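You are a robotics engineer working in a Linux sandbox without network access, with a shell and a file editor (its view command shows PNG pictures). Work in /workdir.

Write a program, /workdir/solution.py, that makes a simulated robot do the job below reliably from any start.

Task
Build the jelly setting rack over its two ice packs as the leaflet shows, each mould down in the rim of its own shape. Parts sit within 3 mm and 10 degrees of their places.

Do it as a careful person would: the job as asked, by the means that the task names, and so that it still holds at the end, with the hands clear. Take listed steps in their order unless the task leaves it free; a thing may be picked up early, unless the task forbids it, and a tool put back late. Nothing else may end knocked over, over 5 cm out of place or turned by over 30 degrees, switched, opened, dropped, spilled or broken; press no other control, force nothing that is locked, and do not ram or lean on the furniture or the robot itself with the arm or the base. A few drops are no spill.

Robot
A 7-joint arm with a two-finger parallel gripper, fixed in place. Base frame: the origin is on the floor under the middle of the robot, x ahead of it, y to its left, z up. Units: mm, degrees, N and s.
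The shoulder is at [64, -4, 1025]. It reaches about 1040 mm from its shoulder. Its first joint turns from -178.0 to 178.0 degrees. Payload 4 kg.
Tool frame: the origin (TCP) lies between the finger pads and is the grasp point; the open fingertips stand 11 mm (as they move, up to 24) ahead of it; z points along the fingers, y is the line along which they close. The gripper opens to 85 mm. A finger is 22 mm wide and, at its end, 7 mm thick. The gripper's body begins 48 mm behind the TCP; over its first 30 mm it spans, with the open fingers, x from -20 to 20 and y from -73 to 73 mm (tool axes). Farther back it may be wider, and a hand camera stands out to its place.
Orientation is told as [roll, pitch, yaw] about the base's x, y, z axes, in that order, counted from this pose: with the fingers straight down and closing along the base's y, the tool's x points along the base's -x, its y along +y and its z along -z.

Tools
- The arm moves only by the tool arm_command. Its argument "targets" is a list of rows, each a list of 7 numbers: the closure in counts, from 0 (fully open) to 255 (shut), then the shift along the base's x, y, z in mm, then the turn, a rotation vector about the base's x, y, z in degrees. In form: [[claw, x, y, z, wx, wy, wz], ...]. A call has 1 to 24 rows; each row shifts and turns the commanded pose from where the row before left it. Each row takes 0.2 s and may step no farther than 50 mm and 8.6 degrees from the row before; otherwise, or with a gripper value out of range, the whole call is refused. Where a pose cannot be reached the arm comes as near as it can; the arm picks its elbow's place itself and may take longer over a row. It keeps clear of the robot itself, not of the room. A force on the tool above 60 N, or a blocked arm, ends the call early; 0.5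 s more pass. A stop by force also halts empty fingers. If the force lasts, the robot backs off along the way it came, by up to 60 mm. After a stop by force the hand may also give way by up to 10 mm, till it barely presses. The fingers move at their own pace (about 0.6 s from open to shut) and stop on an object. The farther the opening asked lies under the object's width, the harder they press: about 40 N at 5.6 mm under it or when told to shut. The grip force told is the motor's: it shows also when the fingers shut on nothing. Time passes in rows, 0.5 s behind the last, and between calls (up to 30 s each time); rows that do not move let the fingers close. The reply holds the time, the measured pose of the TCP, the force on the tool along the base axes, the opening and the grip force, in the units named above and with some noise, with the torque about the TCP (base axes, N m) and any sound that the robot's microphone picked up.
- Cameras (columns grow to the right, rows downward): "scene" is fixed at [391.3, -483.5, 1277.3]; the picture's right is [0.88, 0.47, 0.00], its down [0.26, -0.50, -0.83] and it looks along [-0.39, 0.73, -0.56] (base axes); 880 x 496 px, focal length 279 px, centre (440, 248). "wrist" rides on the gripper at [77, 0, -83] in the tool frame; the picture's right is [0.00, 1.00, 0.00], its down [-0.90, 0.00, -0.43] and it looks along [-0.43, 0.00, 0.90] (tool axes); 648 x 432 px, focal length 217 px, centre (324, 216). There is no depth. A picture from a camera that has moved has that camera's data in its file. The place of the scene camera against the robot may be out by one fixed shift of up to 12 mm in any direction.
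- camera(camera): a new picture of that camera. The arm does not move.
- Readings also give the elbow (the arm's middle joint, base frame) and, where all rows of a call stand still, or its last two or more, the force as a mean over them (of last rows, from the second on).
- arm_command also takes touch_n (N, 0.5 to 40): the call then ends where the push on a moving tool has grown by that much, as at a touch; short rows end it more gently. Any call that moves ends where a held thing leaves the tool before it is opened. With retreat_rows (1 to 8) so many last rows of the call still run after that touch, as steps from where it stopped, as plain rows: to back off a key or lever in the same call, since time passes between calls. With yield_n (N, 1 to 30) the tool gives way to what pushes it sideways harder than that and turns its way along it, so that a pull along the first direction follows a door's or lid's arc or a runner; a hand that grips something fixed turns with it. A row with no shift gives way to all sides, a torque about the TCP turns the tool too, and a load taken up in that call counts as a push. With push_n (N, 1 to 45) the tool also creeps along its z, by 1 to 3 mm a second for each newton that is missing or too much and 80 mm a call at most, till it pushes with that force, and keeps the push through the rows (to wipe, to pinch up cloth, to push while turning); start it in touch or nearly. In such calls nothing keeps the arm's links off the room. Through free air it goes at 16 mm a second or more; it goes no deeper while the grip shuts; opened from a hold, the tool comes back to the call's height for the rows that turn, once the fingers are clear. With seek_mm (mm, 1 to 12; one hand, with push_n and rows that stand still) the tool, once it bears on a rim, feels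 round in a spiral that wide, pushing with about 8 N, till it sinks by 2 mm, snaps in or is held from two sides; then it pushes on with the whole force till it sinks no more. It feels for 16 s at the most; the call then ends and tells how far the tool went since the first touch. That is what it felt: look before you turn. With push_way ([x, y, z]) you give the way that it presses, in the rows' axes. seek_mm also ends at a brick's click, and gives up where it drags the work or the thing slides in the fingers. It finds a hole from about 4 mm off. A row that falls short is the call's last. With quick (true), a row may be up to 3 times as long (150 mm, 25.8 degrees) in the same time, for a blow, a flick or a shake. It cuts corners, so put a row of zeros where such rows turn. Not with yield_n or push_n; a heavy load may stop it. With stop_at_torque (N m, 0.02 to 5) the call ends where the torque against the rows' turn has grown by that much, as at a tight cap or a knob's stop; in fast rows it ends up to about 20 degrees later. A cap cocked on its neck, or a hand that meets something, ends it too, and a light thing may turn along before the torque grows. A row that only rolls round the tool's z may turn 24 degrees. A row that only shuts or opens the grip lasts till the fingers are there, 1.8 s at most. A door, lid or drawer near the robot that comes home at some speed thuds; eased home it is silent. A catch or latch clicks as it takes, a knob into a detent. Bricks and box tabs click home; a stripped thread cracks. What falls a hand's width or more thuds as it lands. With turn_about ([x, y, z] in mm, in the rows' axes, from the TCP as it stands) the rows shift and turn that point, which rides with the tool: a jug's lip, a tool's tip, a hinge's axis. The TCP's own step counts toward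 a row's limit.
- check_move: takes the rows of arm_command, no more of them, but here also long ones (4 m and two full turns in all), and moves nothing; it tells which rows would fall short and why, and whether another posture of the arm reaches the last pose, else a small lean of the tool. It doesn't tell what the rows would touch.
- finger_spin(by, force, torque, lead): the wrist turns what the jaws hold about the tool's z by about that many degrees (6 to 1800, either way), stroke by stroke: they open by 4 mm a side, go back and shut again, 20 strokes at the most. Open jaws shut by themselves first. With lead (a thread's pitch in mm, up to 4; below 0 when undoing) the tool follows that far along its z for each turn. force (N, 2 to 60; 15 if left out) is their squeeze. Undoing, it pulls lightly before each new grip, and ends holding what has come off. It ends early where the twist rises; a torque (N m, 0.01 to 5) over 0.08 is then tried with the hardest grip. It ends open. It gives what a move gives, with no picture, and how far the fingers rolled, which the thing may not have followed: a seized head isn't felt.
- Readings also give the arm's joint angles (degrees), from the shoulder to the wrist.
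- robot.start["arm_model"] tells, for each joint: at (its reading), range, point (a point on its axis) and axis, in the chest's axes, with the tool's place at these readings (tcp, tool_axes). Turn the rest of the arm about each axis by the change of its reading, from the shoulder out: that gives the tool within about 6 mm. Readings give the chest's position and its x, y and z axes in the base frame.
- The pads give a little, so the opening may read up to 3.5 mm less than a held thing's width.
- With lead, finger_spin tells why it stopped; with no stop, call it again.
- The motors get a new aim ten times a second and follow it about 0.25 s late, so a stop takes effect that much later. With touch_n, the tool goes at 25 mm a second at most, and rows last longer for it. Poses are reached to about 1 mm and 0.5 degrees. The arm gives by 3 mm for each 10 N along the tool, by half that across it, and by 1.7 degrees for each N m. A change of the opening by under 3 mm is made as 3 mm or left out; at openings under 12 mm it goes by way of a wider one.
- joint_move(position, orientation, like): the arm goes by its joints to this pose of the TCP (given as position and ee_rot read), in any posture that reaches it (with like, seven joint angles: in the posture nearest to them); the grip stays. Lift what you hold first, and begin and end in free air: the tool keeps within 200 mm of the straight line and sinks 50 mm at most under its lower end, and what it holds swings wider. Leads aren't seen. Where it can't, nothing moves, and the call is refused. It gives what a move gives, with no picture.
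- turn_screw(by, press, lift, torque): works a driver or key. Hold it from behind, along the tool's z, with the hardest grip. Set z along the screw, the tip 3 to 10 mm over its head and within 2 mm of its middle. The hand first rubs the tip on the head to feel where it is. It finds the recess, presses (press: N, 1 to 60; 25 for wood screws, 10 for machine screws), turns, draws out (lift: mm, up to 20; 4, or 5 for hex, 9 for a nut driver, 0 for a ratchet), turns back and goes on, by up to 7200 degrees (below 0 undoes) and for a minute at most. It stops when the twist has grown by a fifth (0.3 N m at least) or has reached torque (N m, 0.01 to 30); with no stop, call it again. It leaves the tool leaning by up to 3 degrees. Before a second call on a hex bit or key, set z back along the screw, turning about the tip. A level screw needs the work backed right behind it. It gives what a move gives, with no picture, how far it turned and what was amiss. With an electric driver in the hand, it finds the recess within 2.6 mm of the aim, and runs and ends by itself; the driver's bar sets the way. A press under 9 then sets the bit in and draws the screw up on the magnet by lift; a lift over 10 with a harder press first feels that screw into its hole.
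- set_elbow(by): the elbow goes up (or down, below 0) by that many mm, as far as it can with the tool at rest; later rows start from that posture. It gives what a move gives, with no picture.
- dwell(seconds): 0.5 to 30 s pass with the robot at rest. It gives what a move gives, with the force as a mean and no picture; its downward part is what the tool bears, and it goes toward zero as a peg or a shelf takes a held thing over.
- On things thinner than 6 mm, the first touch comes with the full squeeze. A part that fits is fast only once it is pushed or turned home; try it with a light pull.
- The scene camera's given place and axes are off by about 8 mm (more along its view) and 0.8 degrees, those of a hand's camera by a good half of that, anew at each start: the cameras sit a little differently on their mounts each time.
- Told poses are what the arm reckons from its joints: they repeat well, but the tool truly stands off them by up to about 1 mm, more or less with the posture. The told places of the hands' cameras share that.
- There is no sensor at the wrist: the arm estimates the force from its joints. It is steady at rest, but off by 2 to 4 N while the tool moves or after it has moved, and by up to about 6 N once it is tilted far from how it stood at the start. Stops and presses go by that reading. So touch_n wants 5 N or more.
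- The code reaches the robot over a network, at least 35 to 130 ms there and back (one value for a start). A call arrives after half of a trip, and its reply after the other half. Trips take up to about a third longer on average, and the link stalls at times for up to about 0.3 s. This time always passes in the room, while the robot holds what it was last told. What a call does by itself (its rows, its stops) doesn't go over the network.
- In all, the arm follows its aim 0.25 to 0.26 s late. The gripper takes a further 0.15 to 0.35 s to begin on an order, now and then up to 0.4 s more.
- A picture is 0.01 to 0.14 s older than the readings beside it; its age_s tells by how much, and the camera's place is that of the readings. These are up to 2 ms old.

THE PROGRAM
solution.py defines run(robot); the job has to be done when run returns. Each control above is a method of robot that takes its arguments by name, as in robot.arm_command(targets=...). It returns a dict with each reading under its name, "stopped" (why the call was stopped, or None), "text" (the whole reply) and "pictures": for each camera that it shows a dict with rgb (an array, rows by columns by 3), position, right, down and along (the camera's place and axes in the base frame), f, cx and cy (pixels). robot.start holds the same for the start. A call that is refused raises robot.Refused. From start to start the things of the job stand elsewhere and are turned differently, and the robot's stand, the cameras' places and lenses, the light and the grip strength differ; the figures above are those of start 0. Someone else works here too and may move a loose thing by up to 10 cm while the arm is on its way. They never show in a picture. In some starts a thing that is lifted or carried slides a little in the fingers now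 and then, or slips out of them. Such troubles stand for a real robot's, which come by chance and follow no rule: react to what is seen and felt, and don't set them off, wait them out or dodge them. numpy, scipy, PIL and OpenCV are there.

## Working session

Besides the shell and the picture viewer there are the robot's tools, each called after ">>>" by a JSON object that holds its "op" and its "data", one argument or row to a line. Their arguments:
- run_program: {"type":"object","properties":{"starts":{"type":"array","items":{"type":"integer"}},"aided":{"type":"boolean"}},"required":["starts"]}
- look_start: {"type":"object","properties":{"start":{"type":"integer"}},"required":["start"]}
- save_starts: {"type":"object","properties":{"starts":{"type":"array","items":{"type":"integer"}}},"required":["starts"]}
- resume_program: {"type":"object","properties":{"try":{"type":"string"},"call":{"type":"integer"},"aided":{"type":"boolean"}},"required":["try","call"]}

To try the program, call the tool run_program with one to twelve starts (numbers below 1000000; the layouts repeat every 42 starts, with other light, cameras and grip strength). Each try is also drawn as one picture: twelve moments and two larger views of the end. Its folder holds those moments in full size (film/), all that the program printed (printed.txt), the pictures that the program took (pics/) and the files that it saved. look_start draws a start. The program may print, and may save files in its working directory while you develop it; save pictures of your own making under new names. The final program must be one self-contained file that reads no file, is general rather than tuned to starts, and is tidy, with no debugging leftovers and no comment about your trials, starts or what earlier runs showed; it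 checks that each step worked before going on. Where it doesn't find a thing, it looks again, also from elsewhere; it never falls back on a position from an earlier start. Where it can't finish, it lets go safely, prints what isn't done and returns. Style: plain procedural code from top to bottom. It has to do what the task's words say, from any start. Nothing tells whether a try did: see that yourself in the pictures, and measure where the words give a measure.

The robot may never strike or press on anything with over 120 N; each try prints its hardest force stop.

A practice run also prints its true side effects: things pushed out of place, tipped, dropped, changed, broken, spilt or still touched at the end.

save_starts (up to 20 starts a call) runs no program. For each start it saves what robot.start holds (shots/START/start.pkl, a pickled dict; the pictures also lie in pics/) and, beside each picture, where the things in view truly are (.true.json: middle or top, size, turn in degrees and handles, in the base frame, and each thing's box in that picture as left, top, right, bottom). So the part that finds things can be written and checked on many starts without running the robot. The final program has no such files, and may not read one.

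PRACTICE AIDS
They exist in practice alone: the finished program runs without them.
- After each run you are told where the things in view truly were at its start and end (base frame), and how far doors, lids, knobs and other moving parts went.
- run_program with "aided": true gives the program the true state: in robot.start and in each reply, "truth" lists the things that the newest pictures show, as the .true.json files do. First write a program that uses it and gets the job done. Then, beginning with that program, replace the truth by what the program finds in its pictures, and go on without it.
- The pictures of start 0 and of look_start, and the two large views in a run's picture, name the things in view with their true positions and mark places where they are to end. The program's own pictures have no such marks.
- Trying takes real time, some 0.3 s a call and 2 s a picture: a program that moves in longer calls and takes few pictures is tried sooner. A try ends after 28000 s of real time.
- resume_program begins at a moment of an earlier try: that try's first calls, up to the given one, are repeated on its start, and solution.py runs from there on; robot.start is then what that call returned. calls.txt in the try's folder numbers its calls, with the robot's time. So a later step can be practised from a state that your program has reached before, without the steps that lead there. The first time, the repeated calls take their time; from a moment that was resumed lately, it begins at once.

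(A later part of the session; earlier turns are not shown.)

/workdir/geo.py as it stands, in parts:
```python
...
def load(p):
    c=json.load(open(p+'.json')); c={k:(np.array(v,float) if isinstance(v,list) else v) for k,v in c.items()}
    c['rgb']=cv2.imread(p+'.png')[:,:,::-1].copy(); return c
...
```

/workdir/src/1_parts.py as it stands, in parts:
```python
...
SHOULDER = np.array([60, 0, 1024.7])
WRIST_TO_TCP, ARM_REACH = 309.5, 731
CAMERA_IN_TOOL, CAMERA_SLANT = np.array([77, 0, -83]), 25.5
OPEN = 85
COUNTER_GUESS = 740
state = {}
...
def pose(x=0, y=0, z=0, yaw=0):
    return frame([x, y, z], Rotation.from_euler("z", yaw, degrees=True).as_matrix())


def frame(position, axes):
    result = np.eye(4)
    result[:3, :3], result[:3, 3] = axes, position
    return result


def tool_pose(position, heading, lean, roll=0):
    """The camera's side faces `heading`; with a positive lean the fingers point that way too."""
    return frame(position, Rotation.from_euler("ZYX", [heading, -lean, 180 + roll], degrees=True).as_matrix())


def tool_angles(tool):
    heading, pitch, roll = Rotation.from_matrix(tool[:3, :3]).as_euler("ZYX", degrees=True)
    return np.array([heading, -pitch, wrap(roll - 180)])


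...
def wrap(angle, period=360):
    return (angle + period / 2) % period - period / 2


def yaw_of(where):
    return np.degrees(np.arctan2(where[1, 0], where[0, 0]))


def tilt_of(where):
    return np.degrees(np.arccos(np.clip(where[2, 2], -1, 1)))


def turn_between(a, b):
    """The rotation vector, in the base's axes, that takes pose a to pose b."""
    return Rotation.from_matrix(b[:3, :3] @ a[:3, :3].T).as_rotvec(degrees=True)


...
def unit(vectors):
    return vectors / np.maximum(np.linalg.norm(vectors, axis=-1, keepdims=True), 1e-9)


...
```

```bash
cd /workdir && cat solution.py && cat lib0.py && cat runs/004_start6/printed.txt | head -60 && ls runs/005_start6 runs/004_start6
```

```text
import numpy as np, pickle
from scipy.spatial.transform import Rotation as Rot
R0=np.diag([-1.,1.,-1.])
S={'log':[]}
def axes(yaw,lean,roll=0):
    return Rot.from_euler('ZYX',[yaw,-lean,180+roll],degrees=True).as_matrix()
def meas(r):
    return np.array(r['position'],float),Rot.from_euler('xyz',r['ee_rot'],degrees=True).as_matrix()@R0
def reach(p,R):
    return np.linalg.norm(np.array(p)-309.5*R[:,2]-[60,0,1024.7])
def init(robot):
    p=np.array([450,100,1040.]);R=axes(0,10)
    r=robot.joint_move(position=list(p),orientation=list(Rot.from_matrix(R@R0).as_euler('xyz',degrees=True)),like=[15,15,0,90,0,70,-15])
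    print(r['text'])
    S['p'],S['R']=meas(r);S['g']=0
def go(robot,p,R,g=None,step=45,quiet=False,**kw):
    if g is not None: S['g']=g
    p=np.array(p,float)
    if reach(p,R)>732: print('OUT OF REACH',p,reach(p,R)); return None
    d=p-S['p']; w=np.degrees(Rot.from_matrix(R@S['R'].T).as_rotvec())
    n=max(1,int(np.ceil(max(np.linalg.norm(d)/step,np.linalg.norm(w)/8))))
    rows=[[S['g'],*map(float,d/n),*map(float,w/n)]]*n
    while rows:
        r=robot.arm_command(targets=rows[:24],**kw); rows=rows[24:]
    S['p']=p;S['R']=R
    q,Q=meas(r)
    if not quiet: print('go',p.round(1),'reach %.0f'%reach(p,R),'err',(q-p).round(1),np.degrees(Rot.from_matrix(Q@R.T).as_rotvec()).round(1),r['stopped'],r['contact_force'],r['gripper_width'],r['joint angles'])
    if r['stopped'] or np.linalg.norm(q-p)>5: S['p'],S['R']=q,Q
    return r
def snap(robot):
    r=robot.camera(camera='wrist'); S['log'].append(r); return r
def view(robot,target,yaw,lean,dist,row=170):
    R=axes(yaw,lean); a=np.radians(25.5)+np.arctan((row-216)/217.)
    c=np.array(target,float)-dist*(R@[-np.sin(a),0,np.cos(a)])
    p=c-R@[77,0,-83.]
    y0,l0=S.get('yl',(0,10))
    m=(p+S['p'])/2; m[2]=max(m[2],900)
    go(robot,m,axes((yaw+y0)/2,max(10,(lean+l0)/2)),quiet=True)
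    if go(robot,p,R):
        S['yl']=(yaw,lean); return snap(robot)
def rows(robot,rs,**kw):
    r=robot.arm_command(targets=[[S['g']]+list(map(float,x)) for x in rs],**kw); return r
def rep(t,r): print(t,r['position'],r['ee_rot'],r['contact_force'],r['gripper_width'],r['finger_force'],r['stopped'],r['time'])
def sync(r): S['p'],S['R']=meas(r)
def grip(robot,g):
    S['g']=g; r=rows(robot,[[0]*6]); rep('grip %d'%g,r); return r
def exact(robot,p,R,n=2):
    r=go(robot,p,R,quiet=True)
    for i in range(n):
        sync(r); r=go(robot,p,R,quiet=True)
    rep('exact %s'%np.round(p,1),r); return r
def shot(robot,r):
    s=snap(robot); s['state']=r
def run(robot):
    init(robot)
    r=go(robot,(500,-250,900),axes(0,0))
    rep('a',r); rep('dwell',robot.dwell(seconds=1)); rep('zero',rows(robot,[[0]*6]))
    for d in ([.3,0,0],[.3,0,0],[.3,0,0],[-.3,0,0],[-.3,0,0],[0,.5,0],[0,.5,0],[0,-.5,0],[0,0,.5],[0,0,-.5],[0,0,-.5]): rep(str(d),rows(robot,[d+[0,0,0]]))
    for d in ([.2,0,0],[-.2,0,0],[0,.2,0],[0,0,.2],[0,0,.2],[0,0,-.2]): rep('w'+str(d),rows(robot,[[0,0,0]+d]))
    r=rows(robot,[[0.04,0.14,0,0,0,0]]*24);rep('24x',r)
    r=rows(robot,[[0]*6]); sync(r)
    exact(robot,(420,-250,800),axes(0,0))
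    for g in (0,60,100,140,200,235,255):
        r=grip(robot,g); shot(robot,r)
        r=rows(robot,[[0,0,-5,0,0,0]]*12,touch_n=6); rep('touch',r); rep('dw',robot.dwell(seconds=.5))
        r=rows(robot,[[0,0,1,0,0,0]]); rep('up1',r)
        r=rows(robot,[[0,0,1,0,0,0]]); rep('up1',r)
        sync(r); go(robot,(420,-250,790),axes(0,0),quiet=True)
    print(r['text'])
    def trial(name,c,ztip,yaw,lean,w,tip):
        R=axes(yaw,lean); p=np.array([c[0],c[1],ztip])-R[:,2]*(tip-(11 if name=='post' else 5))
        p[2]=ztip-R[2,2]*tip+11*abs(R[2,0])
        S['g']=int(255*(1-(w+14)/85))
        go(robot,[*S['p'][:2],890],S['R'],quiet=True); go(robot,[*p[:2],890],R,quiet=True)
        r=exact(robot,p+[0,0,45],R,1); shot(robot,r)
        r=go(robot,p,R,step=10,touch_n=8); shot(robot,r)
        r=grip(robot,255); shot(robot,r)
        r=go(robot,p+[0,0,50],R,step=10); shot(robot,r); rep('lifted',r)
        r=go(robot,p+[0,0,-2],R,step=10,touch_n=6); rep('down',r)
        r=grip(robot,int(255*(1-(w+6)/85))); shot(robot,r)
        go(robot,p+[0,0,50],R,step=10,quiet=True)
    trial('leaf',(592.3,-113),753,-63,15,32,23.5)
    trial('star',(600.2,36.4),753,15,20,44,22.5)
    trial('heart',(528,40),753,87,0,36,23)
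    trial('square',(596.3,-38.4),753,-3,25,38,23)
    trial('post',(464.7,215.1),780,42,20,18,24)
    trial('pack',(449,288.1),748,-3.5,10,50,21)
    trial('deck',(441.1,604.6),756,89.2,20,8,24)
    pickle.dump(S['log'],open('log.pkl','wb'))
import numpy as np, pickle
from scipy.spatial.transform import Rotation as Rot
R0=np.diag([-1.,1.,-1.])
S={'log':[]}
def axes(yaw,lean,roll=0):
    return Rot.from_euler('ZYX',[yaw,-lean,180+roll],degrees=True).as_matrix()
def meas(r):
    return np.array(r['position'],float),Rot.from_euler('xyz',r['ee_rot'],degrees=True).as_matrix()@R0
def reach(p,R):
    return np.linalg.norm(np.array(p)-309.5*R[:,2]-[60,0,1024.7])
def init(robot):
    p=np.array([450,100,1040.]);R=axes(0,10)
    r=robot.joint_move(position=list(p),orientation=list(Rot.from_matrix(R@R0).as_euler('xyz',degrees=True)),like=[15,15,0,90,0,70,-15])
    print(r['text'])
    S['p'],S['R']=meas(r);S['g']=0
def go(robot,p,R,g=None,step=45,quiet=False,**kw):
    if g is not None: S['g']=g
    p=np.array(p,float)
    if reach(p,R)>732: print('OUT OF REACH',p,reach(p,R)); return None
    d=p-S['p']; w=np.degrees(Rot.from_matrix(R@S['R'].T).as_rotvec())
    n=max(1,int(np.ceil(max(np.linalg.norm(d)/step,np.linalg.norm(w)/8))))
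    rows=[[S['g'],*map(float,d/n),*map(float,w/n)]]*n
    while rows:
        r=robot.arm_command(targets=rows[:24],**kw); rows=rows[24:]
    S['p']=p;S['R']=R
    q,Q=meas(r)
    if not quiet: print('go',p.round(1),'reach %.0f'%reach(p,R),'err',(q-p).round(1),np.degrees(Rot.from_matrix(Q@R.T).as_rotvec()).round(1),r['stopped'],r['contact_force'],r['gripper_width'],r['joint angles'])
    if r['stopped'] or np.linalg.norm(q-p)>5: S['p'],S['R']=q,Q
    return r
def snap(robot):
    r=robot.camera(camera='wrist'); S['log'].append(r); return r
def view(robot,target,yaw,lean,dist,row=170):
    R=axes(yaw,lean); a=np.radians(25.5)+np.arctan((row-216)/217.)
    c=np.array(target,float)-dist*(R@[-np.sin(a),0,np.cos(a)])
    p=c-R@[77,0,-83.]
    y0,l0=S.get('yl',(0,10))
    m=(p+S['p'])/2; m[2]=max(m[2],900)
    go(robot,m,axes((yaw+y0)/2,max(10,(lean+l0)/2)),quiet=True)
    if go(robot,p,R):
        S['yl']=(yaw,lean); return snap(robot)
time: 6.6
position: [450.2, 100.1, 1040.1]
ee_rot: [-0.2, 10.2, -179.8]
contact_force: [1.6, -0.9, -1.0]
torque: [0.0, 0.1, 0.25]
gripper_width: 85.2
finger_force: 0.1
joint angles: [5.9, 7.4, -11.7, 100.8, 4.9, 62.2, -19.1]
elbow: [113.0, 0.0, 1442.2]
chest position: [0.1, -0.2, 1024.8]
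chest axes: [[1.0, 0.0, 0.0], [0.0, 1.0, 0.0], [0.0, 0.0, 1.0]]
taken dict_keys(['stopped', 'text', 'taken', 'truth', 'pictures'])
go [464.6 -30.  907. ] reach 320 err [-0.8 -0.1 -0.3] [-0.2  0.1  0. ] None [0.5, -2.2, 0.0] 85.2 [-13.6, 11.9, -8.5, 130.8, -2.0, 12.7, 7.6]
go [530.9 -85.2 889.8] reach 499 err [-0.4 -0.8 -0.1] [-0.4 -0.2 -0.1] None [-0.2, -0.8, 0.9] 85.2 [-43.9, 37.9, -38.3, 95.1, 10.0, 51.6, 76.4]
go [530.9  25.2 889.8] reach 483 err [-0.4  0.2 -0.2] [ 0.1  0.  -0.2] None [-0.3, -1.8, -1.2] 85.2 [27.3, 31.0, 21.8, 99.7, 4.8, 48.3, -81.9]
go [423.  -30.  819.8] reach 300 err [-1.2 -0.   0.1] [-0.2  0.3 -0.2] None [-0.1, -0.8, -0.3] 85.2 [-11.8, 23.8, -7.2, 134.4, 13.1, 7.5, -7.3]
go [553.5 -30.  809. ] reach 370 err [-1.3  0.6 -0.3] [-0.2  0.6 -0.2] None [0.2, -0.5, -0.5] 85.2 [-7.2, 33.7, -3.4, 121.3, 13.5, 0.7, -8.9]
go [551.  -13.5 809. ] reach 509 err [-0.6 -0.3 -0.2] [ 0.2 -0.  -0.3] None [0.7, -0.1, 0.7] 85.2 [40.9, 52.5, 47.5, 94.9, -15.0, 48.1, -86.1]
go [551.  -26.5 809. ] reach 520 err [-0.9  1.5  0.2] [-0.  -0.4 -0.2] None [1.0, -0.4, 1.3] 85.2 [-46.0, 57.8, -51.6, 90.8, 21.9, 51.5, 85.5]
go [547.6 273.  897.2] reach 475 err [-1.1  1.4  0.8] [-0.2  0.  -0.5] None [-0.5, -0.9, -0.6] 85.2 [51.9, 31.5, 21.0, 101.3, 8.0, 28.8, -42.5]
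go [563.5 273.  818.8] reach 468 err [-0.1  1.2  0.6] [-0.3  0.  -0.4] None [-1.3, -0.2, -0.7] 85.2 [49.5, 40.8, 19.8, 102.6, 6.6, 18.2, -42.8]
go [606.5 203.  848.2] reach 519 err [-1.3  2.1 -0.3] [-0.2 -0.1 -0.3] None [-1.7, -0.7, 1.2] 85.2 [-14.4, 48.7, -41.2, 90.8, 15.5, 35.1, 46.3]
go [606.5 343.  848.2] reach 693 err [-1.4  1.7 -0.7] [ 0.2  0.1 -0.4] None [1.7, -0.5, -1.0] 85.2 [52.6, 66.4, 34.1, 40.2, -7.1, 85.2, -104.8]
go [632.  237.4 865.8] reach 618 err [-0.8  1.9 -0. ] [0.3 0.2 0.1] None [1.4, -1.3, 0.1] 85.2 [28.3, 49.6, 22.2, 66.8, -29.4, 66.4, -91.6]
go [632.  308.6 865.8] reach 693 err [-0.9  2.5 -0.8] [-0.1 -0.2 -0.1] None [1.3, -1.1, -0.9] 85.2 [30.2, 61.4, -8.0, 39.6, 15.5, 85.1, 53.4]
go [380.1 280.  884.2] reach 383 err [-1.3  2.6  0.7] [-0.1  0.1 -0.1] None [0.2, -0.8, 0.0] 85.2 [81.9, 24.1, 38.6, 119.7, -0.3, 27.3, -47.5]
go [450.  210.1 884.2] reach 431 err [-1.8  2.3  0.5] [-0.4 -0.3 -0. ] None [2.2, -1.0, -0.2] 85.2 [-12.5, 32.3, -40.2, 109.3, 3.4, 37.2, 65.8]
go [450.  349.9 884.2] reach 618 err [-1.2  3.1 -0.2] [ 0.1 -0.  -0.2] None [1.2, -2.4, 0.0] 85.2 [70.3, 54.0, 46.3, 67.1, -19.7, 82.9, -120.2]
go [388.  330.  814.7] reach 406 err [-2.4  2.3 -0.2] [-0.4  0.1 -0.1] None [1.0, -0.6, -1.1] 85.2 [74.6, 35.7, 25.7, 114.9, 4.9, 20.8, -59.2]
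go [451.2 205.  896.7] reach 562 err [-2.3  2.8  0.7] [0.  0.  0.1] None [0.0, -2.3, 0.7] 85.2 [29.0, 39.5, 10.9, 81.9, -13.6, 78.7, -14.3]
go [380.5 205.  839. ] reach 295 err [-2.1  2.6  0.2] [ 0.   0.4 -0.3] None [0.8, -0.4, -0.3] 85.2 [76.4, 25.9, 37.9, 136.1, 15.1, 4.9, -59.1]
go [447.  200.8 896.7] reach 430 err [-1.7  1.6 -0.8] [0.3 0.3 0. ] None [1.2, -0.8, 0.3] 85.2 [35.7, 26.3, 30.3, 111.0, -43.6, 52.1, -68.9]
go [458.9 538.9 897. ] reach 563 err [-1.4  2.3 -0.3] [-0.5 -0.1 -0.1] None [0.5, -1.2, -2.2] 85.2 [58.7, 41.0, 5.0, 80.6, 2.8, 34.3, -12.6]
go [441.  534.5 818.6] reach 560 err [-1.5  2.6  0.4] [-0.1 -0.3 -0.1] None [-0.5, -0.5, 0.3] 85.2 [33.2, 51.7, -25.5, 81.1, 5.8, 31.2, 39.2]
go [394. 558. 799.] reach 527 err [-1.3  2.4  0.4] [-0.1  0.  -0.1] None [0.3, -0.4, 0.5] 85.2 [68.8, 47.7, 10.3, 89.3, 0.6, 19.8, -19.2]
go [441.  485.1 791.2] reach 522 err [-1.5  2.3 -0.1] [-0.2 -0.4 -0.3] None [0.6, -0.1, 0.2] 85.2 [27.7, 51.4, -26.8, 90.1, 6.7, 24.2, 42.2]
go [441.  563.7 848.5] reach 671 err [-0.8  2.4  0.3] [-0.3 -0.3 -0.2] None [-0.6, -1.5, 0.5] 85.2 [49.5, 59.5, -15.8, 47.4, 11.9, 70.3, 29.0]
go [543.1 549.1 812.2] reach 580 err [-0.8  2.7  2.2] [-0.4  0.   0.1] None [0.8, -1.2, 1.8] 85.2 [49.9, 52.7, 0.2, 75.9, 6.4, 21.9, -10.1]
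go [548.1 501.1 788.3] reach 546 err [-1.8  3.3  1.5] [-0.3  0.1  0. ] None [0.0, -0.4, 1.2] 85.2 [45.6, 51.7, -1.2, 84.6, 6.8, 14.1, -7.2]
go [561.2 504.5 798.5] reach 507 err [-2.1  3.1  0.2] [-0.3 -0.1 -0.3] None [0.5, -1.0, 0.2] 85.2 [13.0, 61.9, -36.4, 93.4, 24.9, -7.9, 22.9]
runs/004_start6:
calls.txt
film
film.png
log.pkl
pics
printed.txt
solution.py

runs/005_start6:
calls.txt
film
film.png
log.pkl
pics
printed.txt
solution.py
```

View /workdir/start0/pics/000_scene.png

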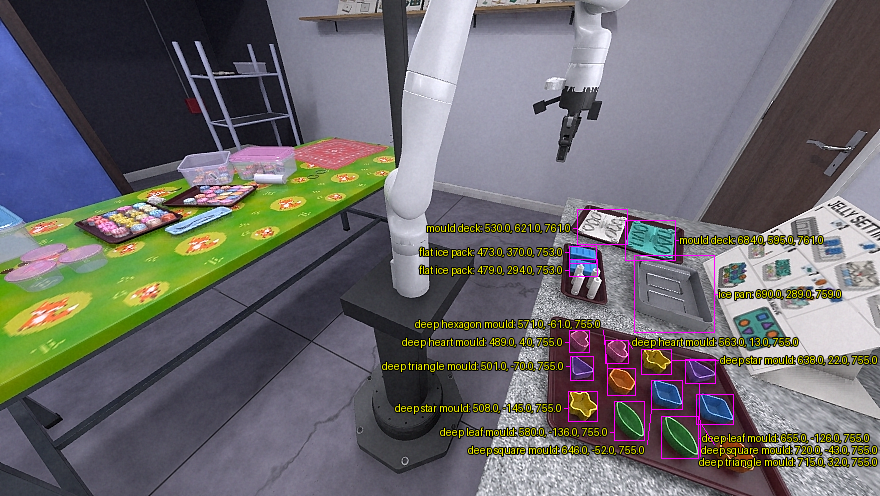

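View /workdir/start0/pics/000_wrist.png

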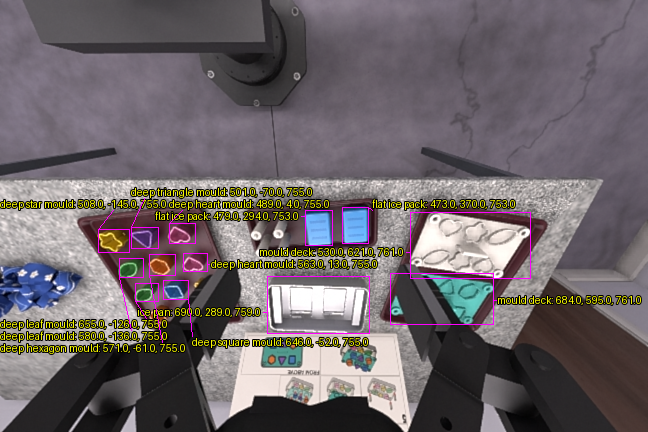

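```bash
cd /workdir && ls runs/005_start6/pics | head -8; ls runs/005_start6/pics | wc -l; cat runs/005_start6/pics/$(ls runs/005_start6/pics | grep json | sed -n 4p); echo; head -20 runs/005_start6/calls.txt | cut -c1-200; df -h /workdir | tail -1; tail -30 runs/005_start6/printed.txt | cut -c1-220; cat shots/3/pics/*wrist.true.json | head -60
```

```text
000_scene.json
000_scene.png
000_wrist.json
000_wrist.png
033_wrist.json
033_wrist.png
041_wrist.json
041_wrist.png
88
{"position": [496.6, -250.0, 873.2], "right": [0.0083, -1.0, -0.0076], "down": [-0.9041, -0.0106, 0.4271], "along": [-0.4272, 0.0033, -0.9041], "f": 217.1, "cx": 324.0, "cy": 216.0, "age_s": 0.052}
1 6.6 s joint_move
2 9.7 s arm_command
3 11.2 s dwell
4 12.8 s arm_command
5 13.5 s arm_command
6 14.3 s arm_command
7 15.0 s arm_command
8 15.8 s arm_command
9 16.6 s arm_command
10 17.3 s arm_command
11 18.1 s arm_command
12 18.8 s arm_command
13 19.6 s arm_command
14 20.4 s arm_command
15 21.1 s arm_command
16 21.9 s arm_command
17 22.6 s arm_command
18 23.4 s arm_command
19 24.2 s arm_command
20 24.9 s arm_command
/dev/vda        252G  1.6G   80G   2% /
grip 255 [589.3, -38.1, 778.8] [0.0, 25.3, 177.1] [-0.7, -1.8, -0.9] 37.5 32.1 None 145.4
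go [588.7 -38.  828.5] reach 408 err [ 0.9 -0.2  0.3] [-0.  -0.3  0. ] None [0.7, -0.9, -1.9] 37.5 [-5.5, 33.6, -1.1, 114.5, -0.5, 6.6, 2.2]
lifted [589.6, -38.2, 828.8] [0.0, 25.3, 177.0] [0.7, -0.9, -1.9] 37.5 31.2 None 147.0
go [588.7 -38.  776.5] reach 401 err [1.  0.2 2.4] [-0.  -0.2  0.1] stopped in row 6: the force on the tool changed by as much as was asked; the commanded pose now lies on the row's line, as far along as the tool got [0.
down [589.7, -37.8, 778.9] [0.0, 25.2, 177.1] [0.1, 0.0, 0.1] 37.5 31.3 stopped in row 6: the force on the tool changed by as much as was asked; the commanded pose now lies on the row's line, as far along as the tool got
grip 122 [589.7, -37.8, 778.9] [0.0, 25.2, 177.1] [0.1, -0.2, -0.3] 44.3 0.0 None 151.6
exact [461.4 212.1 851.3] [461.9, 212.1, 851.1] [-0.1, 19.7, -137.9] [-0.1, -1.3, 0.9] 32.5 0.0 None 158.3
go [461.4 212.1 806.3] reach 360 err [-0.1 -0.1 -0.7] [-0.1  0.3  0.1] None [1.5, -1.3, 0.4] 32.5 [13.6, 32.8, -13.2, 123.0, 8.1, 6.2, 10.6]
grip 255 [461.4, 212.1, 806.9] [-0.1, 19.7, -137.9] [0.7, -0.2, 0.4] 17.7 31.9 None 162.0
go [461.4 212.1 856.3] reach 373 err [ 0.3 -0.3 -0.2] [-0.1  0.3  0.1] None [0.2, -1.4, -0.3] 17.7 [10.0, 26.2, -17.6, 120.4, 6.5, 15.7, 11.5]
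lifted [461.7, 211.8, 856.1] [-0.1, 19.7, -137.9] [0.2, -1.4, -0.3] 17.7 31.5 None 163.6
go [461.4 212.1 804.3] reach 359 err [0.6 0.1 2.6] [-0.1  0.3  0.1] stopped in row 6: the force on the tool changed by as much as was asked; the commanded pose now lies on the row's line, as far along as the tool got [-0
down [462.0, 212.2, 806.9] [-0.1, 19.7, -137.9] [-0.4, -1.1, 0.5] 17.7 32.2 stopped in row 6: the force on the tool changed by as much as was asked; the commanded pose now lies on the row's line, as far along as the tool
grip 183 [462.0, 212.2, 806.9] [-0.1, 19.7, -137.9] [-0.3, -0.9, -0.1] 23.6 0.1 None 168.2
exact [446.2 288.3 815.6] [446.3, 288.1, 815.0] [-0.2, 10.2, 176.5] [1.8, -1.9, 0.4] 63.5 0.0 None 174.6
go [446.2 288.3 770.6] reach 445 err [-0.5 -0.5 -0.3] [ 0.2 -0.1  0. ] None [0.5, -1.0, 1.0] 63.5 [48.6, 41.1, 11.1, 107.7, -0.8, 24.3, -43.4]
grip 255 [445.7, 287.9, 770.5] [-0.2, 10.2, 176.6] [0.6, -1.0, 1.0] 49.9 31.4 None 179.1
go [446.2 288.3 820.6] reach 454 err [-0.3 -0.5  0.4] [ 0.2 -0.2  0. ] None [2.1, 0.5, -1.4] 49.9 [49.2, 35.2, 12.0, 106.1, -0.1, 31.8, -43.3]
lifted [445.9, 287.8, 821.0] [-0.2, 10.2, 176.5] [2.1, 0.5, -1.4] 49.9 31.3 None 180.7
go [446.2 288.3 768.6] reach 445 err [-0.1 -0.1  1.8] [ 0.2 -0.1  0.1] stopped in row 6: the force on the tool changed by as much as was asked; the commanded pose now lies on the row's line, as far along as the tool got 
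down [446.1, 288.2, 770.4] [-0.2, 10.1, 176.6] [0.4, -1.0, -0.2] 49.9 31.2 stopped in row 6: the force on the tool changed by as much as was asked; the commanded pose now lies on the row's line, as far along as the tool 
grip 87 [446.1, 288.2, 770.4] [-0.1, 10.1, 176.6] [0.2, -1.1, -0.6] 56.1 0.0 None 184.9
exact [441.  598.1 827.3] [441.0, 597.9, 827.3] [0.1, 19.9, -90.7] [0.2, -1.8, -0.2] 22.0 0.0 None 192.5
go [441.  598.1 782.3] reach 623 err [-0.2 -0.7  0.1] [-0.1 -0.1  0.1] None [-0.1, -1.2, 1.8] 22.0 [42.6, 60.6, -21.9, 64.3, 10.6, 41.2, 31.1]
grip 255 [440.8, 597.6, 782.6] [0.1, 19.9, -90.7] [1.0, -1.6, 3.4] 8.1 31.4 None 196.4
go [441.  598.1 832.3] reach 629 err [-0.4  0.2 -0.1] [-0.2 -0.1  0.1] None [0.6, -1.2, -0.9] 8.1 [42.6, 56.9, -22.6, 62.3, 9.9, 46.8, 30.8]
lifted [440.6, 598.3, 832.2] [0.1, 19.8, -90.7] [0.6, -1.2, -0.9] 8.1 31.9 None 198.0
go [441.  598.1 780.3] reach 623 err [-0.3  0.5  2.3] [-0.1 -0.1  0.1] None [1.0, 0.3, 2.0] 8.1 [42.7, 60.7, -21.9, 64.0, 10.6, 41.4, 31.1]
down [440.7, 598.6, 782.6] [0.1, 19.9, -90.7] [1.0, 0.3, 2.0] 8.1 32.1 None 200.7
grip 213 [440.7, 597.5, 780.4] [0.1, 19.9, -90.7] [0.5, 0.1, 1.2] 14.3 0.1 None 201.9
{"time_s": 0.0, "things": [{"name": "ice pan", "centre": [671.0, 285.0, 759.0], "size": [234.0, 149.0, 38.0], "yaw": -99.0, "tilt": 0, "foot_top_z": [740.0, 778.0], "box": [353, 224, 478, 295]}, {"name": "flat ice pack", "centre": [493.0, 363.0, 753.0], "size": [50.0, 75.0, 20.0], "yaw": -91.0, "tilt": 0, "foot_top_z": [743.0, 763.0], "box": [448, 162, 490, 203]}, {"name": "flat ice pack", "centre": [491.0, 287.0, 753.0], "size": [50.0, 75.0, 20.0], "yaw": -91.0, "tilt": 0, "foot_top_z": [743.0, 763.0], "box": [410, 160, 447, 202]}, {"name": "mould deck", "centre": [526.0, 580.0, 761.0], "size": [220.0, 135.0, 36.0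], "yaw": -93.0, "tilt": 0, "foot_top_z": [743.0, 779.0], "box": [503, 161, 648, 232]}, {"name": "deep heart mould", "centre": [566.0, 12.0, 755.0], "size": [44.0, 36.0, 24.0], "yaw": -84.0, "tilt": 0, "foot_top_z": [743.0, 767.0], "box": [271, 208, 294, 229]}, {"name": "deep heart mould", "centre": [492.0, 4.0, 755.0], "size": [44.0, 36.0, 24.0], "yaw": -84.0, "tilt": 0, "foot_top_z": [743.0, 767.0], "box": [263, 172, 288, 194]}, {"name": "deep star mould", "centre": [509.0, -145.0, 755.0], "size": [46.0, 44.0, 24.0], "yaw": -84.0, "tilt": 0, "foot_top_z": [743.0, 767.0], "box": [182, 177, 211, 203]}, {"name": "deep star mould", "centre": [641.0, 20.0, 755.0], "size": [46.0, 44.0, 24.0], "yaw": -84.0, "tilt": 0, "foot_top_z": [743.0, 767.0], "box": [278, 238, 300, 260]}, {"name": "deep leaf mould", "centre": [656.0, -129.0, 755.0], "size": [51.0, 36.0, 24.0], "yaw": -84.0, "tilt": 0, "foot_top_z": [743.0, 767.0], "box": [210, 244, 233, 264]}, {"name": "deep leaf mould", "centre": [582.0, -137.0, 755.0], "size": [51.0, 36.0, 24.0], "yaw": -84.0, "tilt": 0, "foot_top_z": [743.0, 767.0], "box": [197, 214, 222, 235]}, {"name": "mould deck", "centre": [681.0, 572.0, 761.0], "size": [220.0, 135.0, 36.0], "yaw": -93.0, "tilt": 0, "foot_top_z": [743.0, 779.0], "box": [476, 234, 598, 288]}, {"name": "deep square mould", "centre": [722.0, -46.0, 755.0], "size": [38.0, 38.0, 24.0], "yaw": -84.0, "tilt": 0, "foot_top_z": [743.0, 767.0], "box": [253, 268, 273, 287]}, {"name": "deep square mould", "centre": [648.0, -54.0, 755.0], "size": [38.0, 38.0, 24.0], "yaw": -84.0, "tilt": 0, "foot_top_z": [743.0, 767.0], "box": [244, 241, 266, 262]}, {"name": "deep triangle mould", "centre": [503.0, -70.0, 755.0], "size": [43.0, 39.0, 24.0], "yaw": -84.0, "tilt": 0, "foot_top_z": [743.0, 767.0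], "box": [220, 176, 247, 199]}, {"name": "deep triangle mould", "centre": [718.0, 29.0, 755.0], "size": [43.0, 39.0, 24.0], "yaw": -84.0, "tilt": 0, "foot_top_z": [743.0, 767.0], "box": [284, 267, 304, 286]}, {"name": "deep hexagon mould", "centre": [573.0, -62.0, 755.0], "size": [39.0, 44.0, 24.0], "yaw": -84.0, "tilt": 0, "foot_top_z": [743.0, 767.0], "box": [234, 210, 257, 233]}]}
```

```bash
cd /workdir && python3 - <<'E'
import json,glob
for s in range(20):
    t=json.load(open(glob.glob(f'shots/{s}/pics/*scene.true.json')[0]))['things']
    p=[x for x in t if x['name']=='ice pan'][0]
    import pickle
    st=pickle.load(open(f'shots/{s}/start.pkl','rb'))
    print(s,p['centre'],p['yaw'],p['foot_top_z'],st['chest position'],st['position'],st['joint angles'])
E
cat > src/3_motion.py <<'E'

# ---------------------------------------------------------------- moving

def note(reply):
    axes = Rotation.from_euler("xyz", reply["ee_rot"], degrees=True).as_matrix() @ np.diag([-1, 1, -1])
    state.update(tool=frame(reply["position"], axes), opening=reply["gripper_width"])
    return reply


def follow(poses, step=40, **options):
    """Takes the tool through these poses and tells whether it was stopped on the way."""
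    rows, last, owed = [], state["tool"], np.zeros(6)
    for goal in poses:
        change = np.r_[goal[:3, 3] - last[:3, 3], turn_between(last, goal)]
        count = int(max(np.linalg.norm(change[:3]) / step, np.linalg.norm(change[3:]) / 7.5)) + 1
        for _ in range(count):
            owed += change / count
            rows.append([state["claw"], *owed.round(1).tolist()])
            owed -= rows[-1][1:]
        last = goal
    for first in range(0, len(rows), 24):
        if note(state["robot"].arm_command(targets=rows[first:first + 24], **options))["stopped"]:
            return True
    return False


def aim_fingers(opening):
    state["claw"] = int(np.clip(round(255 * (1 - opening / OPEN)), 0, 255))


def set_fingers(opening):
    aim_fingers(opening)
    note(state["robot"].arm_command(targets=[[state["claw"], 0, 0, 0, 0, 0, 0]]))


def wrist_of(tool):
    """The wrist joint as seen from the shoulder."""
    return tool[:3, 3] - WRIST_TO_TCP * tool[:3, 2] - SHOULDER


def bearing(tool):
    return np.degrees(np.arctan2(tool[1, 3] - SHOULDER[1], tool[0, 3] - SHOULDER[0]))


def twist_of(tool):
    """About the angle of the arm's last joint."""
    return wrap(tool_angles(tool)[0] - bearing(tool))


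def way_to(goal):
    """Poses from the tool's to the goal that stay in reach and never wind the wrist through its stop."""
    start = state["tool"]
    first, last = (np.r_[tool[:3, 3], twist_of(tool), tool_angles(tool)[1:]] for tool in (start, goal))
    count = int(max(np.linalg.norm((last - first)[:3]) / 30, abs(last - first)[3:].max() / 6)) + 2
    poses = []
    for x, y, z, twist, lean, roll in np.linspace(first, last, count):
        tool = tool_pose([x, y, z], bearing(pose(x, y)) + twist, lean, roll)
        wrist = wrist_of(tool)
        reach = np.linalg.norm(wrist)
        tool[:2, 3] += unit(wrist[:2]) * (np.clip(reach, ARM_FOLDED, ARM_REACH) - reach)
        poses.append(tool)
    return poses[:-1] + [goal.copy()]


def camera_over(spot, heading, lean):
    """The tool's pose that puts the wrist camera at this spot."""
    tool = tool_pose(spot, heading, lean)
    tool[:3, 3] -= tool[:3, :3] @ CAMERA_IN_TOOL
    return tool
E
sed -i 's/^WRIST_TO_TCP, ARM_REACH = 309.5, 731/WRIST_TO_TCP, ARM_REACH, ARM_FOLDED = 309.5, 731, 285/' src/1_parts.py
cat > dev_tail.py <<'E'


# ---- development logging
import pickle as _pk, time as _tm
_look, _run, _LOG = look, run, []
def look():
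    v = _look()
    _LOG.append({k: v[k] for k in v if k != "rgb"} | {"view": v})
    v["n"] = len(_LOG) - 1
    return v
def sp(w): return '(%.1f %.1f %.1f y%.1f t%.1f)'%(*w[:3,3],yaw_of(w),tilt_of(w))
def run(robot):
    t0 = _tm.time()
    try:
        _run(robot)
    finally:
        print("real seconds", _tm.time() - t0, "cpu", _tm.process_time())
        for m in _LOG:
            m["camera"] = m.pop("view")["camera"]
        _pk.dump({"views": _LOG, "state": {k: v for k, v in state.items() if k != "robot"}}, open("meta.pkl", "wb"))
E
cat > build.sh <<'E'
#!/bin/bash
# build.sh [dev|final] [extra files]
cd /workdir
if [ "$1" = final ]; then cat src/[0-9]_*.py | grep -v '#DBG$' > solution.py; else shift; cat src/[0-9]_*.py "$@" dev_tail.py > solution.py; fi
python3 -c "import ast;ast.parse(open('solution.py').read())" && wc -l solution.py
E
chmod +x build.sh
cat > x_survey.py <<'E'

SURVEY = [(480, -150, -70, 8), (640, -110, 0, 25), (470, 80, 75, 12), (630, 170, -35, 20),
          (470, 320, 115, 5), (620, 400, 15, 28), (470, 590, -20, 10), (640, 620, 60, 25)]
def run(robot):
    state.update(robot=robot, balance=np.ones(3, np.float32), mount=np.eye(4), counter=COUNTER_GUESS, things=[], claw=0)
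    ready = tool_pose([450, 0, 1000], 0, 10)
    note(robot.joint_move(position=ready[:3, 3].tolist(), like=[0, 15, 0, 90, 0, 70, 0],
         orientation=Rotation.from_matrix(ready[:3, :3] @ np.diag([-1, 1, -1])).as_euler("xyz", degrees=True).tolist()))
    for x, y, heading, lean in SURVEY:
        goal = camera_over([x, y, 990], heading, lean)
        stopped = follow(way_to(goal))
        print(stopped, (state["tool"][:3,3]-goal[:3,3]).round(1), turn_between(goal, state["tool"]).round(1), np.linalg.norm(wrist_of(goal)))
        look()
    r = robot.check_move(targets=[[0,100,100,0,0,0,0],[0,100,100,0,0,0,0]])
    print(r)
E
./build.sh dev x_survey.py
```

```text
0 [690.0, 289.0, 759.0] -92.0 [740.0, 778.0] [0.0, 0.2, 1024.6] [344.6, 305.0, 1074.0] [44.5, 14.7, -3.0, 84.2, 0.8, 81.1, 132.5]
1 [535.0, 265.0, 759.0] -88.0 [740.0, 778.0] [0.0, -0.2, 1024.7] [418.3, 190.6, 1032.4] [-0.1, 18.3, -37.9, 91.3, 11.6, 74.4, 140.6]
2 [694.0, 302.0, 759.0] 90.0 [740.0, 778.0] [0.0, -0.0, 1024.9] [414.7, -198.9, 1088.3] [-0.8, 14.2, 37.9, 84.9, -8.6, 83.9, -141.3]
3 [671.0, 285.0, 759.0] -99.0 [740.0, 778.0] [0.0, -0.1, 1025.0] [449.7, 94.4, 1058.1] [-30.5, 24.6, -65.3, 88.0, 22.4, 81.9, 144.0]
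4 [668.0, 314.0, 759.0] -103.0 [740.0, 778.0] [0.0, -0.0, 1024.8] [458.2, -291.9, 1022.6] [-23.6, 26.8, 20.8, 76.9, -9.3, 77.9, -135.6]
5 [686.0, 295.0, 759.0] -92.0 [740.0, 778.0] [0.1, -0.1, 1024.8] [401.9, -223.5, 1093.7] [-9.1, 13.8, 32.2, 83.5, -7.4, 84.8, -138.8]
6 [632.0, 273.0, 759.0] -84.0 [740.0, 778.0] [0.1, -0.2, 1024.8] [457.9, -292.6, 1044.5] [-21.7, 26.6, 24.5, 73.8, -10.8, 81.9, -134.6]
7 [701.0, 218.0, 759.0] -86.0 [740.0, 778.0] [-0.1, 0.0, 1024.8] [391.1, -316.6, 1035.9] [-41.3, 21.1, 3.7, 82.0, -1.3, 76.9, -134.9]
8 [712.0, 272.0, 759.0] -79.0 [740.0, 778.0] [0.0, 0.0, 1024.7] [473.4, -267.3, 1051.9] [-13.7, 26.9, 32.3, 73.4, -14.1, 83.5, -135.2]
9 [730.0, 272.0, 759.0] -89.0 [740.0, 778.0] [-0.0, -0.1, 1024.8] [456.0, -58.8, 1051.2] [119.6, -47.7, 77.2, 92.1, 46.7, 97.9, 140.1]
10 [576.0, 311.0, 759.0] -98.0 [740.0, 778.0] [-0.1, 0.0, 1024.7] [444.3, 289.7, 1064.9] [31.1, 24.0, -9.1, 72.8, 3.7, 83.4, 140.0]
11 [643.0, 337.0, 759.0] -79.0 [740.0, 778.0] [0.0, 0.0, 1024.7] [299.6, 349.3, 1014.4] [55.3, 17.4, -0.1, 91.6, 0.0, 70.9, 124.7]
12 [597.0, 325.0, 759.0] -91.0 [740.0, 778.0] [-0.0, 0.1, 1024.6] [502.5, -207.1, 1017.2] [-2.7, 28.1, 36.7, 79.4, -16.8, 77.8, -140.5]
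13 [627.0, 175.0, 759.0] -77.0 [740.0, 778.0] [-0.1, 0.1, 1024.7] [536.9, -85.4, 1040.4] [15.3, 27.7, 42.2, 77.1, -18.4, 82.0, -153.8]
14 [622.0, 235.0, 759.0] -109.0 [740.0, 778.0] [0.1, 0.2, 1024.7] [407.4, -335.0, 1024.2] [-32.0, 25.1, 19.0, 79.1, -8.2, 77.1, -128.8]
15 [622.0, 215.0, 759.0] -105.0 [740.0, 778.0] [0.1, -0.1, 1024.8] [408.8, -210.2, 1093.7] [-11.4, 13.3, 26.1, 83.5, -5.9, 84.5, -142.5]
16 [691.0, 180.0, 759.0] -84.0 [740.0, 778.0] [-0.1, -0.0, 1024.7] [442.5, -125.2, 1044.8] [6.6, 14.3, 32.3, 92.0, -7.8, 75.9, -153.2]
17 [564.0, 342.0, 759.0] -90.0 [740.0, 778.0] [-0.1, -0.1, 1024.8] [410.6, -246.5, 1095.4] [-16.0, 16.4, 27.0, 79.4, -7.4, 86.0, -137.4]
18 [749.0, 204.0, 759.0] -99.0 [740.0, 778.0] [0.1, 0.1, 1024.9] [453.2, -299.4, 1084.7] [-21.7, 26.2, 27.3, 67.5, -11.7, 88.9, -133.3]
19 [701.0, 206.0, 759.0] -92.0 [740.0, 778.0] [0.0, 0.0, 1024.9] [543.2, 9.7, 997.9] [-28.8, 35.2, -52.3, 80.5, 27.8, 77.7, 155.9]
636 solution.py
```

>>> {"op": "run_program", "data": {
  "starts": [0,1,2,3,5,7,9,10,12,14,16,18],
  "aided": true
}}

```text
start 0: the program ran to its end; ended at 41 s after 19 calls; force stops 0; side effects: none; picture: runs/006_start0/film.png
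truly, at the start (base frame, mm): ice pan middle [690.0, 289.0, 759.0], turned -92.0 degrees; flat ice pack middle [473.0, 370.0, 753.0], turned -85.0 degrees; flat ice pack middle [479.0, 294.0, 753.0], turned -85.0 degrees; mould deck middle [530.0, 621.0, 761.0], turned -100.0 degrees; deep heart mould middle [563.0, 13.0, 755.0], turned -83.0 degrees; deep heart mould middle [489.0, 4.0, 755.0], turned -83.0 degrees; deep star mould middle [508.0, -145.0, 755.0], turned -83.0 degrees; deep star mould middle [638.0, 22.0, 755.0], turned -83.0 degrees; deep leaf mould middle [655.0, -126.0, 755.0], turned -83.0 degrees; deep leaf mould middle [580.0, -136.0, 755.0], turned -83.0 degrees; mould deck middle [684.0, 595.0, 761.0], turned -100.0 degrees; deep square mould middle [720.0, -43.0, 755.0], turned -83.0 degrees; deep square mould middle [646.0, -52.0, 755.0], turned -83.0 degrees; deep triangle mould middle [501.0, -70.0, 755.0], turned -83.0 degrees; deep triangle mould middle [715.0, 32.0, 755.0], turned -83.0 degrees; deep hexagon mould middle [571.0, -61.0, 755.0], turned -83.0 degrees
truly, at the end (base frame, mm): ice pan middle [690.0, 289.0, 759.0], turned -92.0 degrees; flat ice pack middle [473.0, 370.0, 753.0], turned -85.0 degrees; flat ice pack middle [479.0, 294.0, 753.0], turned -85.0 degrees; mould deck middle [530.0, 621.0, 761.0], turned -100.0 degrees; deep heart mould middle [563.0, 13.0, 755.0], turned -83.0 degrees; deep heart mould middle [489.0, 4.0, 755.0], turned -83.0 degrees; deep star mould middle [508.0, -145.0, 755.0], turned -83.0 degrees; deep star mould middle [638.0, 22.0, 755.0], turned -83.0 degrees; deep leaf mould middle [655.0, -126.0, 755.0], turned -83.0 degrees; deep leaf mould middle [580.0, -136.0, 755.0], turned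 -83.0 degrees; mould deck middle [684.0, 595.0, 761.0], turned -100.0 degrees; deep square mould middle [720.0, -43.0, 755.0], turned -83.0 degrees; deep square mould middle [646.0, -52.0, 755.0], turned -83.0 degrees; deep triangle mould middle [501.0, -70.0, 755.0], turned -83.0 degrees; deep triangle mould middle [715.0, 32.0, 755.0], turned -83.0 degrees; deep hexagon mould middle [571.0, -61.0, 755.0], turned -83.0 degrees
t the shoulder); short by 108.0 mm and 0.0 degrees; no clear posture reaches the last pose from here)', 'truth': [{'name': 'ice pan', 'centre': [690.0, 289.0, 759.0], 'size': [234.0, 149.0, 38.0], 'yaw': -92.0, 'tilt': 0, 'foot_top_z': [740.0, 778.0]}, {'name': 'flat ice pack', 'centre': [473.0, 370.0, 753.0], 'size': [50.0, 75.0, 20.0], 'yaw': -85.0, 'tilt': 0, 'foot_top_z': [743.0, 763.0]}, {'name': 'flat ice pack', 'centre': [479.0, 294.0, 753.0], 'size': [50.0, 75.0, 20.0], 'yaw': -85.0, 'tilt': 0, 'foot_top_z': [743.0, 763.0]}, {'name': 'mould deck', 'centre': [530.0, 621.0, 761.0], 'size': [220.0, 135.0, 36.0], 'yaw': -100.0, 'tilt': 0, 'foot_top_z': [743.0, 779.0]}, {'name': 'deep heart mould', 'centre': [563.0, 13.0, 755.0], 'size': [44.0, 36.0, 24.0], 'yaw': -83.0, 'tilt': 0, 'foot_top_z': [743.0, 767.0]}, {'name': 'deep heart mould', 'centre': [489.0, 4.0, 755.0], 'size': [44.0, 36.0, 24.0], 'yaw': -83.0, 'tilt': 0, 'foot_top_z': [743.0, 767.0]}, {'name': 'deep star mould', 'centre': [508.0, -145.0, 755.0], 'size': [46.0, 44.0, 24.0], 'yaw': -83.0, 'tilt': 0, 'foot_top_z': [743.0, 767.0]}, {'name': 'deep star mould', 'centre': [638.0, 22.0, 755.0], 'size': [46.0, 44.0, 24.0], 'yaw': -83.0, 'tilt': 0, 'foot_top_z': [743.0, 767.0]}, {'name': 'deep leaf mould', 'centre': [655.0, -126.0, 755.0], 'size': [51.0, 36.0, 24.0], 'yaw': -83.0, 'tilt':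 0, 'foot_top_z': [743.0, 767.0]}, {'name': 'deep leaf mould', 'centre': [580.0, -136.0, 755.0], 'size': [51.0, 36.0, 24.0], 'yaw': -83.0, 'tilt': 0, 'foot_top_z': [743.0, 767.0]}, {'name': 'mould deck', 'centre': [684.0, 595.0, 761.0], 'size': [220.0, 135.0, 36.0], 'yaw': -100.0, 'tilt': 0, 'foot_top_z': [743.0, 779.0]}, {'name': 'deep square mould', 'centre': [720.0, -43.0, 755.0], 'size': [38.0, 38.0, 24.0], 'yaw': -83.0, 'tilt': 0, 'foot_top_z': [743.0, 767.0]}, {'name': 'deep square mould', 'centre': [646.0, -52.0, 755.0], 'size': [38.0, 38.0, 24.0], 'yaw': -83.0, 'tilt': 0, 'foot_top_z': [743.0, 767.0]}, {'name': 'deep triangle mould', 'centre': [501.0, -70.0, 755.0], 'size': [43.0, 39.0, 24.0], 'yaw': -83.0, 'tilt': 0, 'foot_top_z': [743.0, 767.0]}, {'name': 'deep triangle mould', 'centre': [715.0, 32.0, 755.0], 'size': [43.0, 39.0, 24.0], 'yaw': -83.0, 'tilt': 0, 'foot_top_z': [743.0, 767.0]}, {'name': 'deep hexagon mould', 'centre': [571.0, -61.0, 755.0], 'size': [39.0, 44.0, 24.0], 'yaw': -83.0, 'tilt': 0, 'foot_top_z': [743.0, 767.0]}], 'pictures': {}}
real seconds 23.152997970581055 cpu 1.677657533

start 1: the program ran to its end; ended at 41 s after 19 calls; force stops 0; side effects: none; picture: runs/006_start1/film.png
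truly, at the start (base frame, mm): ice pan middle [535.0, 265.0, 759.0], turned -88.0 degrees; flat ice pack middle [380.0, 358.0, 753.0], turned -90.0 degrees; flat ice pack middle [380.0, 282.0, 753.0], turned -90.0 degrees; mould deck middle [437.0, 617.0, 761.0], turned -95.0 degrees; deep heart mould middle [474.0, 32.0, 755.0], turned -86.0 degrees; deep heart mould middle [399.0, 26.0, 755.0], turned -86.0 degrees; deep star mould middle [410.0, -124.0, 755.0], turned -86.0 degrees; deep star mould middle [549.0, 37.0, 755.0], turned -86.0 degrees; deep leaf mould middle [558.0, -113.0, 755.0], turned -86.0 degrees; deep leaf mould middle [483.0, -118.0, 755.0], turned -86.0 degrees; mould deck middle [592.0, 604.0, 761.0], turned -95.0 degrees; deep square mould middle [628.0, -33.0, 755.0], turned -86.0 degrees; deep square mould middle [553.0, -38.0, 755.0], turned -86.0 degrees; deep triangle mould middle [408.0, -48.0, 755.0], turned -86.0 degrees; deep triangle mould middle [627.0, 43.0, 755.0], turned -86.0 degrees; deep hexagon mould middle [478.0, -43.0, 755.0], turned -86.0 degrees
truly, at the end (base frame, mm): ice pan middle [535.0, 265.0, 759.0], turned -88.0 degrees; flat ice pack middle [380.0, 358.0, 753.0], turned -90.0 degrees; flat ice pack middle [380.0, 282.0, 753.0], turned -90.0 degrees; mould deck middle [437.0, 617.0, 761.0], turned -95.0 degrees; deep heart mould middle [474.0, 32.0, 755.0], turned -86.0 degrees; deep heart mould middle [399.0, 26.0, 755.0], turned -86.0 degrees; deep star mould middle [410.0, -124.0, 755.0], turned -86.0 degrees; deep star mould middle [549.0, 37.0, 755.0], turned -86.0 degrees; deep leaf mould middle [558.0, -113.0, 755.0], turned -86.0 degrees; deep leaf mould middle [483.0, -118.0, 755.0], turned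 -86.0 degrees; mould deck middle [592.0, 604.0, 761.0], turned -95.0 degrees; deep square mould middle [628.0, -33.0, 755.0], turned -86.0 degrees; deep square mould middle [553.0, -38.0, 755.0], turned -86.0 degrees; deep triangle mould middle [408.0, -48.0, 755.0], turned -86.0 degrees; deep triangle mould middle [627.0, 43.0, 755.0], turned -86.0 degrees; deep hexagon mould middle [478.0, -43.0, 755.0], turned -86.0 degrees
 at the shoulder); short by 107.0 mm and 0.0 degrees; no clear posture reaches the last pose from here)', 'truth': [{'name': 'ice pan', 'centre': [535.0, 265.0, 759.0], 'size': [234.0, 149.0, 38.0], 'yaw': -88.0, 'tilt': 0, 'foot_top_z': [740.0, 778.0]}, {'name': 'flat ice pack', 'centre': [380.0, 358.0, 753.0], 'size': [50.0, 75.0, 20.0], 'yaw': -90.0, 'tilt': 0, 'foot_top_z': [743.0, 763.0]}, {'name': 'flat ice pack', 'centre': [380.0, 282.0, 753.0], 'size': [50.0, 75.0, 20.0], 'yaw': -90.0, 'tilt': 0, 'foot_top_z': [743.0, 763.0]}, {'name': 'mould deck', 'centre': [437.0, 617.0, 761.0], 'size': [220.0, 135.0, 36.0], 'yaw': -95.0, 'tilt': 0, 'foot_top_z': [743.0, 779.0]}, {'name': 'deep heart mould', 'centre': [474.0, 32.0, 755.0], 'size': [44.0, 36.0, 24.0], 'yaw': -86.0, 'tilt': 0, 'foot_top_z': [743.0, 767.0]}, {'name': 'deep heart mould', 'centre': [399.0, 26.0, 755.0], 'size': [44.0, 36.0, 24.0], 'yaw': -86.0, 'tilt': 0, 'foot_top_z': [743.0, 767.0]}, {'name': 'deep star mould', 'centre': [410.0, -124.0, 755.0], 'size': [46.0, 44.0, 24.0], 'yaw': -86.0, 'tilt': 0, 'foot_top_z': [743.0, 767.0]}, {'name': 'deep star mould', 'centre': [549.0, 37.0, 755.0], 'size': [46.0, 44.0, 24.0], 'yaw': -86.0, 'tilt': 0, 'foot_top_z': [743.0, 767.0]}, {'name': 'deep leaf mould', 'centre': [558.0, -113.0, 755.0], 'size': [51.0, 36.0, 24.0], 'yaw': -86.0, 'tilt':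 0, 'foot_top_z': [743.0, 767.0]}, {'name': 'deep leaf mould', 'centre': [483.0, -118.0, 755.0], 'size': [51.0, 36.0, 24.0], 'yaw': -86.0, 'tilt': 0, 'foot_top_z': [743.0, 767.0]}, {'name': 'mould deck', 'centre': [592.0, 604.0, 761.0], 'size': [220.0, 135.0, 36.0], 'yaw': -95.0, 'tilt': 0, 'foot_top_z': [743.0, 779.0]}, {'name': 'deep square mould', 'centre': [628.0, -33.0, 755.0], 'size': [38.0, 38.0, 24.0], 'yaw': -86.0, 'tilt': 0, 'foot_top_z': [743.0, 767.0]}, {'name': 'deep square mould', 'centre': [553.0, -38.0, 755.0], 'size': [38.0, 38.0, 24.0], 'yaw': -86.0, 'tilt': 0, 'foot_top_z': [743.0, 767.0]}, {'name': 'deep triangle mould', 'centre': [408.0, -48.0, 755.0], 'size': [43.0, 39.0, 24.0], 'yaw': -86.0, 'tilt': 0, 'foot_top_z': [743.0, 767.0]}, {'name': 'deep triangle mould', 'centre': [627.0, 43.0, 755.0], 'size': [43.0, 39.0, 24.0], 'yaw': -86.0, 'tilt': 0, 'foot_top_z': [743.0, 767.0]}, {'name': 'deep hexagon mould', 'centre': [478.0, -43.0, 755.0], 'size': [39.0, 44.0, 24.0], 'yaw': -86.0, 'tilt': 0, 'foot_top_z': [743.0, 767.0]}], 'pictures': {}}
real seconds 21.264352798461914 cpu 1.43268495

start 2: the program ran to its end; ended at 44 s after 19 calls; force stops 0; side effects: none; picture: runs/006_start2/film.png
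truly, at the start (base frame, mm): ice pan middle [694.0, 302.0, 759.0], turned 90.0 degrees; flat ice pack middle [468.0, 419.0, 753.0], turned -86.0 degrees; flat ice pack middle [473.0, 343.0, 753.0], turned -86.0 degrees; mould deck middle [496.0, 652.0, 761.0], turned -92.0 degrees; deep heart mould middle [579.0, 78.0, 755.0], turned -92.0 degrees; deep heart mould middle [504.0, 80.0, 755.0], turned -92.0 degrees; deep star mould middle [501.0, -70.0, 755.0], turned -92.0 degrees; deep star mould middle [655.0, 76.0, 755.0], turned -92.0 degrees; deep leaf mould middle [649.0, -74.0, 755.0], turned -92.0 degrees; deep leaf mould middle [574.0, -72.0, 755.0], turned -92.0 degrees; mould deck middle [652.0, 647.0, 761.0], turned -92.0 degrees; deep square mould middle [726.0, -1.0, 755.0], turned -92.0 degrees; deep square mould middle [651.0, 1.0, 755.0], turned -92.0 degrees; deep triangle mould middle [506.0, 5.0, 755.0], turned -92.0 degrees; deep triangle mould middle [732.0, 74.0, 755.0], turned -92.0 degrees; deep hexagon mould middle [576.0, 3.0, 755.0], turned -92.0 degrees
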